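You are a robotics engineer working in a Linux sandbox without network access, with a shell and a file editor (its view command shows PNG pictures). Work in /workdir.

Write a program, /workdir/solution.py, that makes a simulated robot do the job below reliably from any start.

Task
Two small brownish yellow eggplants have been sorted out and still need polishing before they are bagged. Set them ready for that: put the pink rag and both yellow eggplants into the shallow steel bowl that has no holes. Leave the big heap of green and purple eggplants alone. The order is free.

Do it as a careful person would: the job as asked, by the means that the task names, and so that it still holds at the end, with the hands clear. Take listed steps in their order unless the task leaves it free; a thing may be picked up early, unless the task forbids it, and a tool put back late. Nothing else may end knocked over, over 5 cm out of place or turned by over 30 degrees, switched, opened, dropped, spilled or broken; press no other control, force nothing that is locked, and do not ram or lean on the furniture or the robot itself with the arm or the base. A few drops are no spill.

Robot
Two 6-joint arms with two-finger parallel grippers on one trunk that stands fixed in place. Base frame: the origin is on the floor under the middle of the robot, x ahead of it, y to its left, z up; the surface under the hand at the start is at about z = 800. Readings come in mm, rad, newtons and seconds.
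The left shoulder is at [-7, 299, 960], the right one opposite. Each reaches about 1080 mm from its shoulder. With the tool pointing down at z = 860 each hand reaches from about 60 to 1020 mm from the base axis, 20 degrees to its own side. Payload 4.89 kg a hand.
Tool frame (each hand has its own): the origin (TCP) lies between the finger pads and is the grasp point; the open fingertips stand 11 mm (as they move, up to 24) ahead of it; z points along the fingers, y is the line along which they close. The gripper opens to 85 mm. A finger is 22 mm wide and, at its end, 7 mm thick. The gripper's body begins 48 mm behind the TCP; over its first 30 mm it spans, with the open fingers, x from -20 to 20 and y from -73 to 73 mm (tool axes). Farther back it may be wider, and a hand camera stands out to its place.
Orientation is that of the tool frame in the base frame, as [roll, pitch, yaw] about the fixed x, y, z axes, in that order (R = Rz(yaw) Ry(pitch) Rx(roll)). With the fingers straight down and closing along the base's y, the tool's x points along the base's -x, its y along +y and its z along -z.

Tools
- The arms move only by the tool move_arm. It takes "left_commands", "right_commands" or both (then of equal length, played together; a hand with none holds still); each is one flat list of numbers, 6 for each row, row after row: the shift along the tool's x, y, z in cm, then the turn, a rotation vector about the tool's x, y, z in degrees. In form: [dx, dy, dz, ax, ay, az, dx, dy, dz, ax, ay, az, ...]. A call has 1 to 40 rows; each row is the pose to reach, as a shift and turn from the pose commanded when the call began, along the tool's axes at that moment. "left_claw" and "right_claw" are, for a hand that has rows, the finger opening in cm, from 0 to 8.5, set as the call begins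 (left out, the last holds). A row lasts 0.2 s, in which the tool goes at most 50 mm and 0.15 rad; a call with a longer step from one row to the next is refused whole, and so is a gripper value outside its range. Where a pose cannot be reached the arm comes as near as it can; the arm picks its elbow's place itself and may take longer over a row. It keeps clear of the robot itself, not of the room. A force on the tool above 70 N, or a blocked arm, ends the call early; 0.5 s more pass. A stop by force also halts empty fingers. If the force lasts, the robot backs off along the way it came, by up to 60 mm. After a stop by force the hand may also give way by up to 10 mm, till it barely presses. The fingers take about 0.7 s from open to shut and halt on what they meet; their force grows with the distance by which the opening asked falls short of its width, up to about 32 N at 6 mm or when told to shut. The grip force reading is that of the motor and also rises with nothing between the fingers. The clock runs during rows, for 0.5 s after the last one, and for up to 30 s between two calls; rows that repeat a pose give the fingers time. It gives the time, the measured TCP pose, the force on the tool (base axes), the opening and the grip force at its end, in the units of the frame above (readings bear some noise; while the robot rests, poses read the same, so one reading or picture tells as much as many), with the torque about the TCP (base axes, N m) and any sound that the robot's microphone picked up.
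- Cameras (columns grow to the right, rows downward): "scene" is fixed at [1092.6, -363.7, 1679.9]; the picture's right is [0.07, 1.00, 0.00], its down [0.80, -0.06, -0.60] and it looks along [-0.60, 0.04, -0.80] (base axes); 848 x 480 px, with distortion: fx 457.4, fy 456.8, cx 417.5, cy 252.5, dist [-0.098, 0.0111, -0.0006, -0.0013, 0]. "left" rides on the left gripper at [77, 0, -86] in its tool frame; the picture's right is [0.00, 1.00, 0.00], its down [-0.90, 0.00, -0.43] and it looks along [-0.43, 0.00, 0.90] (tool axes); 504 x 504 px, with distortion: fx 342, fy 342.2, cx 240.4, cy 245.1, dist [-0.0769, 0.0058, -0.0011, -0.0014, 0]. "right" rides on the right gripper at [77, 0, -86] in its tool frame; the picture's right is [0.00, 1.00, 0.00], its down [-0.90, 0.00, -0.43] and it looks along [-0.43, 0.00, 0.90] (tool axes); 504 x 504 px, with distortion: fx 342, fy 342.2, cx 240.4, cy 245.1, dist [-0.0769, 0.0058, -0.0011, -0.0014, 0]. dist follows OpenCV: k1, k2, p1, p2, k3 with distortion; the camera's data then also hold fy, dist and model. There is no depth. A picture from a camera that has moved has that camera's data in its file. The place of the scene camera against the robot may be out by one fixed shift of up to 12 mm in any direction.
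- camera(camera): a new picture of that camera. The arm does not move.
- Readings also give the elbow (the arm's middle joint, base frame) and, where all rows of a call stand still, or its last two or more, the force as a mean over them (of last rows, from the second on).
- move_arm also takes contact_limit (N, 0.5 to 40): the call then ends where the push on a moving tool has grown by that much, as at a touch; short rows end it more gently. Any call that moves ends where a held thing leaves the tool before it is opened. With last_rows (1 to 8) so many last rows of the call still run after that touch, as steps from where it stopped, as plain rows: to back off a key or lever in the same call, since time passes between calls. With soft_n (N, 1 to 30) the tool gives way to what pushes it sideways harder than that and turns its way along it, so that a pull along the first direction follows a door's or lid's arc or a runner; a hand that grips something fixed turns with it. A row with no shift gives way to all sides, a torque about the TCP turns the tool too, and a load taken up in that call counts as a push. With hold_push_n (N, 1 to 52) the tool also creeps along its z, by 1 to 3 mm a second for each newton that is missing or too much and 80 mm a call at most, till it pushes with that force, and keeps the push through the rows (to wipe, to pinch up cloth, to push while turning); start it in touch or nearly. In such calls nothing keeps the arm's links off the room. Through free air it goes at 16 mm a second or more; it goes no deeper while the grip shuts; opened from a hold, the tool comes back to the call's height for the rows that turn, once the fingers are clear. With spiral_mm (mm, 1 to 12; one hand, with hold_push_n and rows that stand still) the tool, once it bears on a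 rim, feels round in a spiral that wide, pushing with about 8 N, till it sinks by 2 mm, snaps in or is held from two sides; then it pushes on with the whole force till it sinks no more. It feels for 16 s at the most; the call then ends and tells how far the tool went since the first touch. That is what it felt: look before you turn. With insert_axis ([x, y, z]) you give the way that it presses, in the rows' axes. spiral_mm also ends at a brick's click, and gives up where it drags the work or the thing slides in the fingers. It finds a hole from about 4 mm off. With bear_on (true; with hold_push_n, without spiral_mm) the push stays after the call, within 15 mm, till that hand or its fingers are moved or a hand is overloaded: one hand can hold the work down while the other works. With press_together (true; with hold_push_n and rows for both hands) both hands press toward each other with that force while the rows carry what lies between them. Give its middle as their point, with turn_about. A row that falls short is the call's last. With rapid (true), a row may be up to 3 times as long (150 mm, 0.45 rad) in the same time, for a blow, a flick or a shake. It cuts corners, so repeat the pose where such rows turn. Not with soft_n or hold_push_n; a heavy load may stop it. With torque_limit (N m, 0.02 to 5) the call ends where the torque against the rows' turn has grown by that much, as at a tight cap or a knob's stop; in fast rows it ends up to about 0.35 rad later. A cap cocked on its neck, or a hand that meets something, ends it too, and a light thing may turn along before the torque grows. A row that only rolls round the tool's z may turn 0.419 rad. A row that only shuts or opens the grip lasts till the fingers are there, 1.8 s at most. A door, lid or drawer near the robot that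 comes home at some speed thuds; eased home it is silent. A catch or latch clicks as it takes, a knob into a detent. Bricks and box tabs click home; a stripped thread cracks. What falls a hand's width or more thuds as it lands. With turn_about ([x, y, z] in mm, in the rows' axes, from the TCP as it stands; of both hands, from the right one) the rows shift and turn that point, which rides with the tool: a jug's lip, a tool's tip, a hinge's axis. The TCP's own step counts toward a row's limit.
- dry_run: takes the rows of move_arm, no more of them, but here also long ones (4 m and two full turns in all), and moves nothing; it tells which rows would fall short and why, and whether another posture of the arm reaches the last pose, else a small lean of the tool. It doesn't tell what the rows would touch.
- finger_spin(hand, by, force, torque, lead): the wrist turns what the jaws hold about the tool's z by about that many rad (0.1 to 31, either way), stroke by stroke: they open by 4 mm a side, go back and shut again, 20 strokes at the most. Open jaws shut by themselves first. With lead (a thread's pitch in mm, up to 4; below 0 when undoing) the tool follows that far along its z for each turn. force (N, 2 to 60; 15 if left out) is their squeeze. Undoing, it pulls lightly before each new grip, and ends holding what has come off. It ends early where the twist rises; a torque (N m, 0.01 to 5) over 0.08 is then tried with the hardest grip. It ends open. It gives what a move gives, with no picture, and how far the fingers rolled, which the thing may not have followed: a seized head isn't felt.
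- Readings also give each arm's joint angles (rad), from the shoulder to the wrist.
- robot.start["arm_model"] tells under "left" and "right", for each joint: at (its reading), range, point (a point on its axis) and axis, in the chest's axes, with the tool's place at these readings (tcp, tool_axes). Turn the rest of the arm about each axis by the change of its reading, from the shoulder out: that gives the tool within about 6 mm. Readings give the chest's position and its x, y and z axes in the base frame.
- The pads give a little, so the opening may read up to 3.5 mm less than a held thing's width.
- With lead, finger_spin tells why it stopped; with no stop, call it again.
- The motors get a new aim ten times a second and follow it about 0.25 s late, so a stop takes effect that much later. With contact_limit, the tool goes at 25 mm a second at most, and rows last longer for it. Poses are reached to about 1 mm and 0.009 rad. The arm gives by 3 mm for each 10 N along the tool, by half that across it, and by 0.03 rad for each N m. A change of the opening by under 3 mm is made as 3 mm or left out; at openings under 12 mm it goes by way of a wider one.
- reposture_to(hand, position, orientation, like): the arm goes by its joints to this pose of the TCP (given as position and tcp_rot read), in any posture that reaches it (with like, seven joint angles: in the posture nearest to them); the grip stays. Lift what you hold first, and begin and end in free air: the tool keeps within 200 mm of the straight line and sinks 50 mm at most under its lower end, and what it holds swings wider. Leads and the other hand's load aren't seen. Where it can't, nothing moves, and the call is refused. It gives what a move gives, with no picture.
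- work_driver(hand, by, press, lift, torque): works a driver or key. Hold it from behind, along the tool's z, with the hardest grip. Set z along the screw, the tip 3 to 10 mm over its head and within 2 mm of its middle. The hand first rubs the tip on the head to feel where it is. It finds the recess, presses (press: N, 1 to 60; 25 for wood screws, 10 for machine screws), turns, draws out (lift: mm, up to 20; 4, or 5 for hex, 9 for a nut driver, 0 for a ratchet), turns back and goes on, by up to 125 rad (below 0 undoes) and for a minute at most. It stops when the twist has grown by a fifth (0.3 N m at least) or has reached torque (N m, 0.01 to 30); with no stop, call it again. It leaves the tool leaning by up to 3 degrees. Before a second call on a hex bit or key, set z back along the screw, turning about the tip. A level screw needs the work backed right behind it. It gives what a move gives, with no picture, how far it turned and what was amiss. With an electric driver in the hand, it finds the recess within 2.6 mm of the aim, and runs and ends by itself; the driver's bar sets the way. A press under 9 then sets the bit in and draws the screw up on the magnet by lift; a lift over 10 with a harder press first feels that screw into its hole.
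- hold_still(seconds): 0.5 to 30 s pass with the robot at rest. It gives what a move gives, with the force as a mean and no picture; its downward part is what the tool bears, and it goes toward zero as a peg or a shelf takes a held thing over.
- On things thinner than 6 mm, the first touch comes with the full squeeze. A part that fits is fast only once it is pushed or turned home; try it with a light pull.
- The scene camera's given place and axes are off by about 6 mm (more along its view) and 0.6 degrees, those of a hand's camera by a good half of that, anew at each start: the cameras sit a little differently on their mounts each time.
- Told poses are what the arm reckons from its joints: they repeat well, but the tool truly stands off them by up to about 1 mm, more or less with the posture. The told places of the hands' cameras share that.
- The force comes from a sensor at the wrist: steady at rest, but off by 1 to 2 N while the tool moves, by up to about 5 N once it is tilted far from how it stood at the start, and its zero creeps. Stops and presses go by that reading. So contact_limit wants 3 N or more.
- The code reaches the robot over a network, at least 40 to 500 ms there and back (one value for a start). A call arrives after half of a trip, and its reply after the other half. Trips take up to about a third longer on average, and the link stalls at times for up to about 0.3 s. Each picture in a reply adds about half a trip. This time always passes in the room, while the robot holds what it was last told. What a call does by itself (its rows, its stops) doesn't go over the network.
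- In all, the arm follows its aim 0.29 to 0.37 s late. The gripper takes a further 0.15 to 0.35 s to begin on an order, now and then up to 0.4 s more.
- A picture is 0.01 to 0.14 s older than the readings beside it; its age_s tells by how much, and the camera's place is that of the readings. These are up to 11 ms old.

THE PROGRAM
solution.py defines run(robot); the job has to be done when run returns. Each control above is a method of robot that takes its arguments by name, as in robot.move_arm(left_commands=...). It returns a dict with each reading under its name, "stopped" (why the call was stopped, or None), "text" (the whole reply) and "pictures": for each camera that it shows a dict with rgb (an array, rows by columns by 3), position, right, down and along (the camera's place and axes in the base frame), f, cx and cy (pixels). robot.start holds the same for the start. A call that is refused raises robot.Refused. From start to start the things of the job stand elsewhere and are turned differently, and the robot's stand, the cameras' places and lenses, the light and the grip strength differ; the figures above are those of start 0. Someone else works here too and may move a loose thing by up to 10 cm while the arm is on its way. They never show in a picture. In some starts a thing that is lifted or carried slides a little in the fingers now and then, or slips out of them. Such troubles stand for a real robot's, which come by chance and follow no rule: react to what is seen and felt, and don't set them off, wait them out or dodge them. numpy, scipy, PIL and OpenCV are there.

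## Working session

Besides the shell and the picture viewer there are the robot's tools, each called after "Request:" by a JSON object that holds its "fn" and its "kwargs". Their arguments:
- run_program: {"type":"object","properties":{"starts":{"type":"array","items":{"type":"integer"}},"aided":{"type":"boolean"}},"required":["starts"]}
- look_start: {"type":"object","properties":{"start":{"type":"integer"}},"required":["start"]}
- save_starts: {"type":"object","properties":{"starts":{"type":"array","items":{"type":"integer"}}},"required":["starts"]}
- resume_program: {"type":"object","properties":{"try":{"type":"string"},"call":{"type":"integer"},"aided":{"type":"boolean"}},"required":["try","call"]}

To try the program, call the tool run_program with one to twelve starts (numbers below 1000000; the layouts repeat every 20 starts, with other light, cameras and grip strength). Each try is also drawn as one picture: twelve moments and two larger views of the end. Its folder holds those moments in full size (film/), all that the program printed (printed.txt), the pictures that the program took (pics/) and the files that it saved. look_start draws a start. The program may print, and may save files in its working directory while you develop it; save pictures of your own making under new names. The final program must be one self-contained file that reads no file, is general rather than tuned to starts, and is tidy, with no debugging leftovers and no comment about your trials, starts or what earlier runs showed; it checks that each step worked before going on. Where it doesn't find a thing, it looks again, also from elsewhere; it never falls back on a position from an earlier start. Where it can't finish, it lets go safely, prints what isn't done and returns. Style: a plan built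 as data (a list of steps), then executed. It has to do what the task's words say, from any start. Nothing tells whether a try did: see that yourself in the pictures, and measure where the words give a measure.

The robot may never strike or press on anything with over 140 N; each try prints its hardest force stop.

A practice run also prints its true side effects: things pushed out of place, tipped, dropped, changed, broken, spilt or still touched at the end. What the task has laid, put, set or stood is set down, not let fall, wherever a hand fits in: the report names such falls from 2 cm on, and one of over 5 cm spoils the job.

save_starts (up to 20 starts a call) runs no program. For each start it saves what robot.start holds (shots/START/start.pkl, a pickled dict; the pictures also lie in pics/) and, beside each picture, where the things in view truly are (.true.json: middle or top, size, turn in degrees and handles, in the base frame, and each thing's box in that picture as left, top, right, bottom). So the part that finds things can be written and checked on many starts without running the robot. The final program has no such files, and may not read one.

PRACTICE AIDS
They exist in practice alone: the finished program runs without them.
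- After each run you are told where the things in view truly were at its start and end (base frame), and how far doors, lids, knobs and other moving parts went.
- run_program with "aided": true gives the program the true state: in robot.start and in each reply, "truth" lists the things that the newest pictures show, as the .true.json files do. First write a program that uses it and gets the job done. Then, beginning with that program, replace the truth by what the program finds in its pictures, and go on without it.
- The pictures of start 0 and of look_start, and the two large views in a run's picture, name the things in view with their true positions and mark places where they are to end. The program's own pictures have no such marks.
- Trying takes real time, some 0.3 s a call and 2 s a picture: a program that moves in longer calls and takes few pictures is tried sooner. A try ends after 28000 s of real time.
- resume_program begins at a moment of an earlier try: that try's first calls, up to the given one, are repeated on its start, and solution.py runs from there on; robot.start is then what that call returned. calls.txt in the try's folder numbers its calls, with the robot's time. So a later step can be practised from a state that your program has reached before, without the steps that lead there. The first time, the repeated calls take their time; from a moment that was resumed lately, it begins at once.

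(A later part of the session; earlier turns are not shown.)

View /workdir/runs/002_start0/film.png

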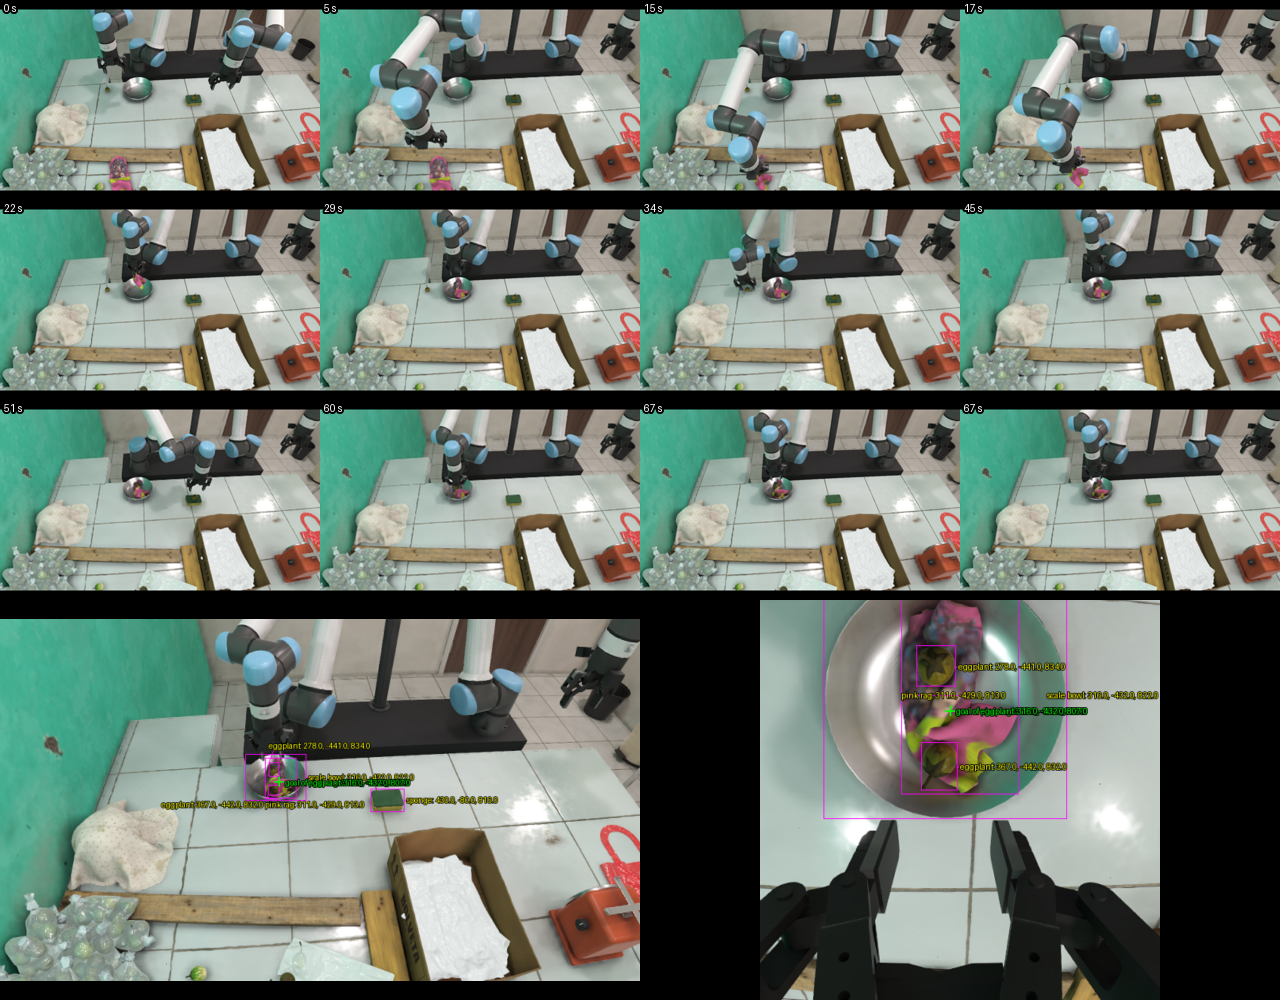

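```bash
cd /workdir; cat > mont.py <<'E'
import sys,glob,cv2,numpy as np,os
def mont(files,out,cols=4,scale=0.8):
    ims=[]
    for f in files:
        im=cv2.imread(f) if isinstance(f,str) else f
        im=cv2.resize(im,None,fx=scale,fy=scale,interpolation=cv2.INTER_AREA)
        if isinstance(f,str): cv2.putText(im,os.path.basename(f)[:-4],(5,18),0,0.55,(0,0,255),2)
        ims.append(im)
    h=max(i.shape[0] for i in ims); w=max(i.shape[1] for i in ims)
    rows=(len(ims)+cols-1)//cols
    M=np.zeros((rows*h,cols*w,3),np.uint8)
    for k,i in enumerate(ims): M[k//cols*h:k//cols*h+i.shape[0],k%cols*w:k%cols*w+i.shape[1]]=i
    cv2.imwrite(out,M)
if __name__=='__main__':
    mont(sys.argv[4:],sys.argv[1],int(sys.argv[2]),float(sys.argv[3]))
E
python mont.py v/a.png 4 0.8 runs/002_start0/pics/0{04,06,15,18,24,26,28,31,33,36,41,43,46,48,50,53}_right.png
```

```text
(no output)
```

View /workdir/v/a.png

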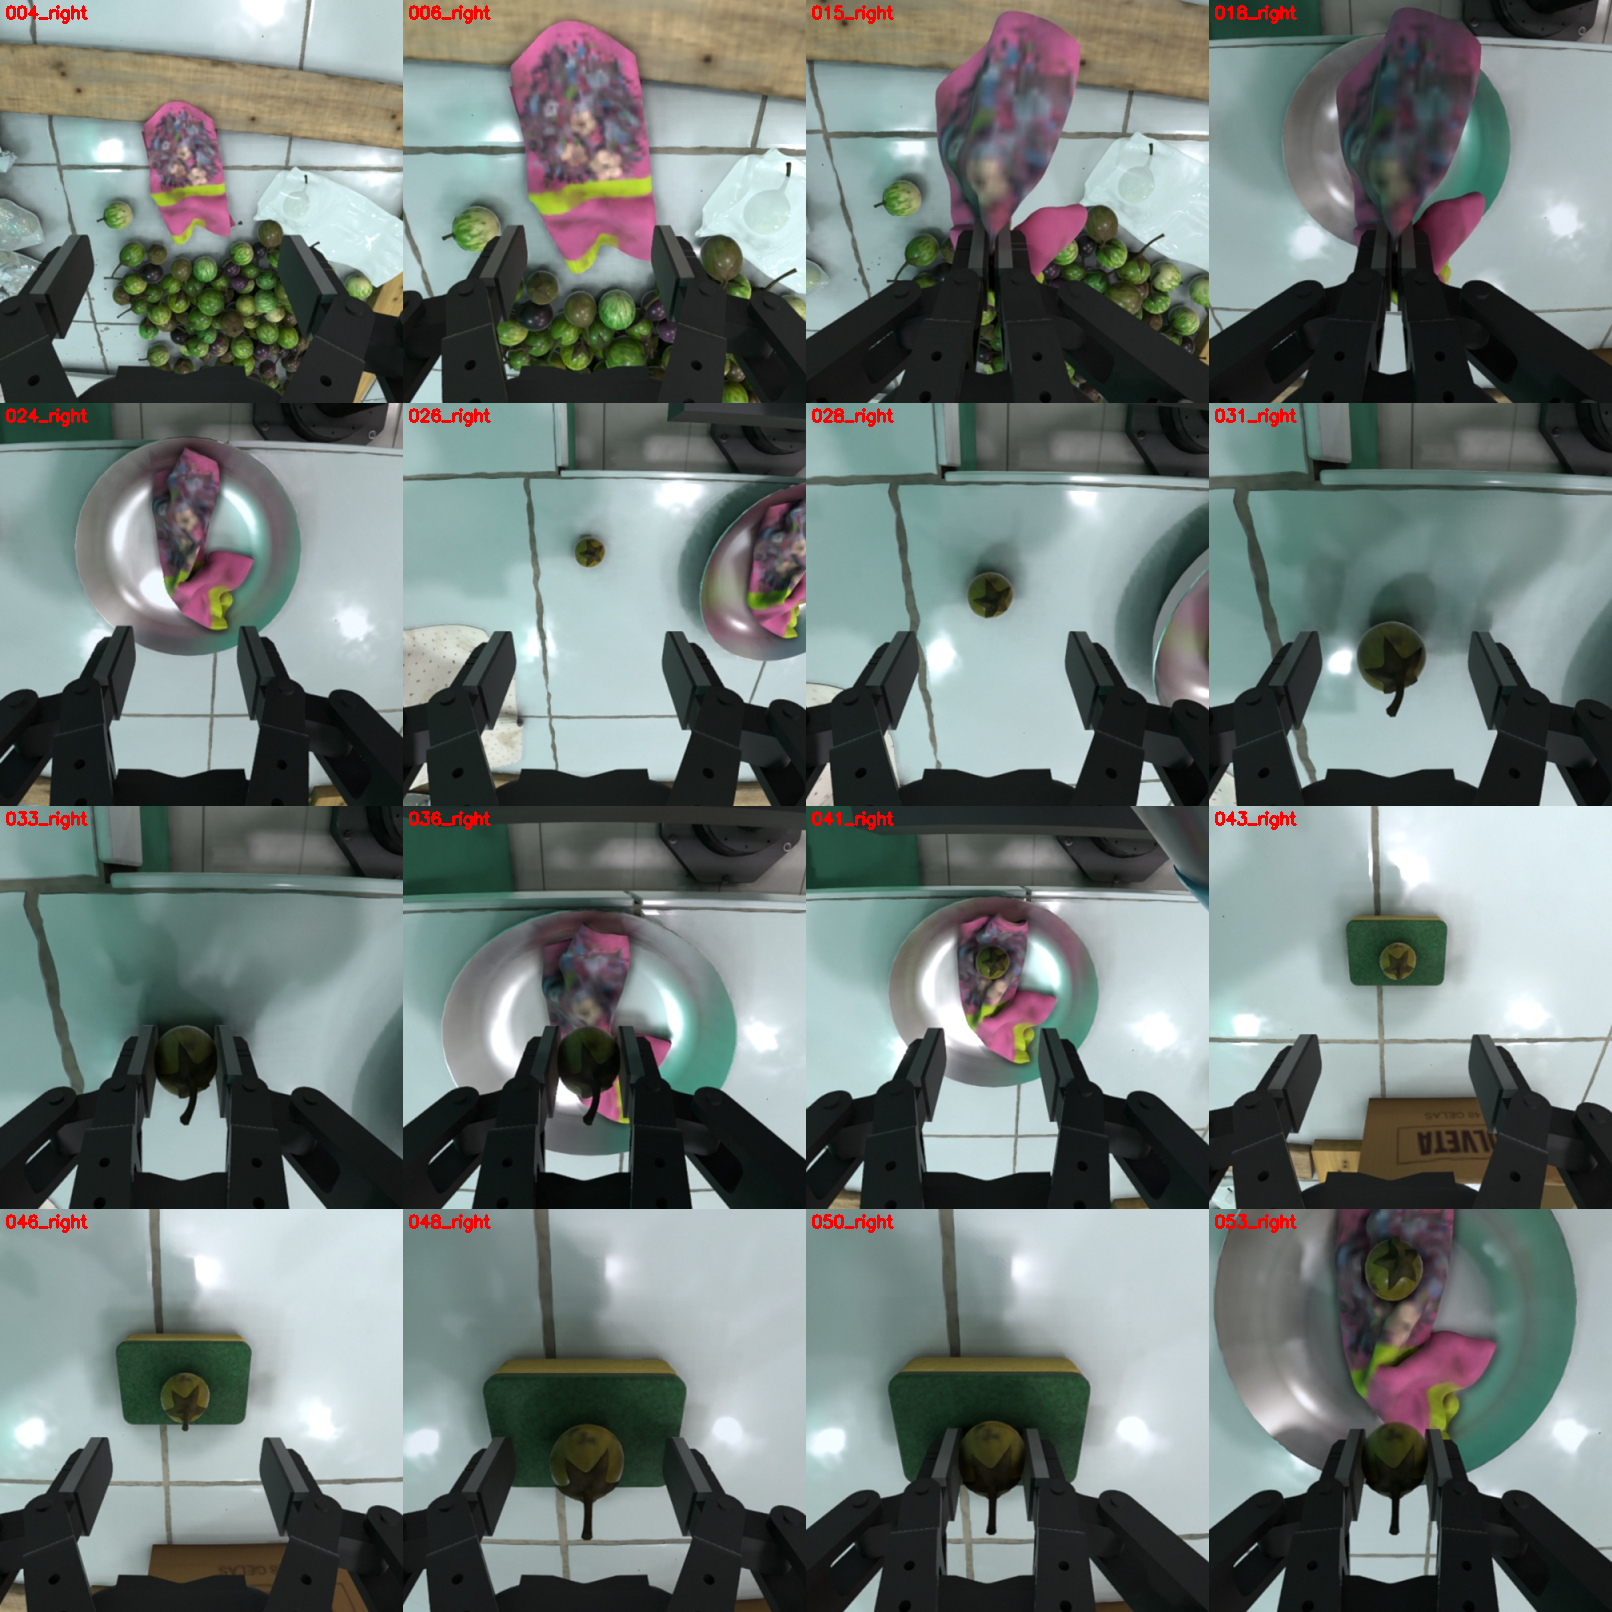

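```bash
cd /workdir; cat > solution.py <<'E'
import numpy as np, time, pickle
from scipy.spatial.transform import Rotation as Rot

def down(yaw=0.0, lean=0.0):
    return Rot.from_euler('z', yaw).as_matrix() @ Rot.from_euler('y', lean).as_matrix() @ np.diag([-1.,1,-1])

class A:
    def __init__(s, robot):
        s.r=robot; s.last=robot.start; s.n=0; s.T={}
    def pose(s,h):
        return np.array(s.last[h+'_position']), Rot.from_euler('xyz', s.last[h+'_tcp_rot']).as_matrix()
    def rows(s,h,wps,step=45,astep=0.13):
        p0,R0=s.pose(h); p,R=p0,R0; out=[]
        for q,Q in wps:
            q=np.array(q,float); rv=Rot.from_matrix(R.T@Q).as_rotvec()
            n=max(1,int(np.ceil(max(np.linalg.norm(q-p)/step,np.linalg.norm(rv)/astep))))
            for k in range(1,n+1):
                pp=p+(q-p)*k/n; RR=R@Rot.from_rotvec(rv*k/n).as_matrix()
                out+=list(R0.T@(pp-p0)/10)+list(np.degrees(Rot.from_matrix(R0.T@RR).as_rotvec()))
            p,R=q,Q
        return [float(x) for x in out]
    def go(s,h,wps,claw=None,step=45,**k):
        a={h+'_commands':s.rows(h,wps,step)}
        if claw is not None: a[h+'_claw']=claw/10
        s.last=s.r.move_arm(**a,**k)
        L=s.last
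        print(h,'->',np.round(wps[-1][0]),L['time'],L[h+'_position'],'F',L[h+'_ft_force'],L.get(h+'_mean force'),'w',L[h+'_gripper_width'],L[h+'_grasp_force'],L['stopped'])
        return L
    def pic(s,c,tag):
        L=s.r.camera(camera=c); s.n+=1
        pickle.dump(dict(pic=L['pictures'][c],truth=L['truth'],tag=tag,cam=c,w=s.last['right_gripper_width'],pose=s.pose('right')),open(f'd{s.n:02d}_{tag}.pkl','wb'))
        print('   ',tag,[(t['name'][:5],t['centre']) for t in L['truth'] if t['name'] in('eggplant','pink rag','scale bowl','sponge')])
        return L['truth']
def near(T,name,c):
    P=[np.array(t['centre']) for t in T if t['name']==name]
    P=[p for p in P if np.linalg.norm(p-c)<160]
    return min(P,key=lambda p:np.linalg.norm(p-c)) if P else c
def run(robot):
    a=A(robot); T=robot.start['truth']
    egg=sorted([t for t in T if t['name']=='eggplant'],key=lambda t:t['centre'][2])
    egg=[egg[0],egg[-1]]
    bowl=np.array([t for t in T if t['name']=='scale bowl'][0]['centre'])
    rag=np.array([t for t in T if t['name']=='pink rag'][0]['centre'])
    a.go('left',[([430,420,1200],down())])
    D=down()
    a.go('right',[([470,-150,1200],down(0,0.25))]); a.pic('right','survey')
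    a.go('right',[([470,-520,1200],down(0,0.25))]); a.pic('right','survey'); a.pic('scene','scene')
    print(robot.dry_run(right_commands=a.rows('right',[([rag[0],rag[1],825],D)],400))['text'])
    a.go('right',[([rag[0]-20,rag[1],1000],D)],claw=60)
    rag=near(a.pic('right','raghigh'),'pink rag',rag)
    a.go('right',[([rag[0],rag[1],870],D)],claw=60)
    rag=near(a.pic('right','raglow'),'pink rag',rag)
    a.go('right',[([rag[0],rag[1],845],D)])
    L=a.go('right',[([rag[0],rag[1],805],D)],contact_limit=5)
    p,_=a.pose('right')
    L=a.go('right',[(p,D)]*8,claw=0,hold_push_n=5)
    a.go('right',[([rag[0],rag[1],950],D)],step=20)
    a.pic('right','ragheld')
    a.go('right',[([bowl[0],bowl[1],950],D)],step=30)
    a.pic('scene','ragover');bowl=near(a.pic('right','ragover'),'scale bowl',bowl)
    a.go('right',[([bowl[0],bowl[1],850],D)],step=15)
    a.go('right',[([bowl[0],bowl[1],820],D)],contact_limit=4)
    p,_=a.pose('right')
    a.go('right',[(p,D)]*4,claw=50)
    a.go('right',[([bowl[0],bowl[1],1000],D)],step=30)
    bowl=near(a.pic('right','ragin'),'scale bowl',bowl)
    for e,dx in zip(egg,(-40,40)):
        c=np.array(e['centre'])
        d=bowl-c; Y=D
        if np.hypot(*d[:2])<200:
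            yaw=(np.arctan2(d[1],d[0])+np.pi/2)%np.pi-np.pi/2; Y=down(yaw)
        a.go('right',[([c[0],c[1],1000],D)],claw=70)
        c=near(a.pic('right','egghigh'),'eggplant',c)
        a.go('right',[([c[0],c[1],c[2]+50],Y)])
        c=near(a.pic('right','egglow'),'eggplant',c)
        a.go('right',[([c[0],c[1],c[2]+45],Y),([c[0],c[1],c[2]],Y)],step=20)
        a.pic('right','eggat')
        a.go('right',[([c[0],c[1],c[2]],Y)]*6,claw=20)
        a.go('right',[([c[0],c[1],890],Y),([bowl[0],bowl[1]+dx,890],D)],step=30)
        bowl=near(a.pic('right','eggover'),'scale bowl',bowl)
        a.go('right',[([bowl[0],bowl[1]+dx,820],D)],contact_limit=4)
        p,_=a.pose('right')
        a.go('right',[(p,D)]*4,claw=45)
        a.go('right',[([p[0],p[1],1000],D)],step=30)
        a.pic('right','eggin')
    a.pic('scene','end')
E
cp solution.py collect1.py
```

```text
(no output)
```

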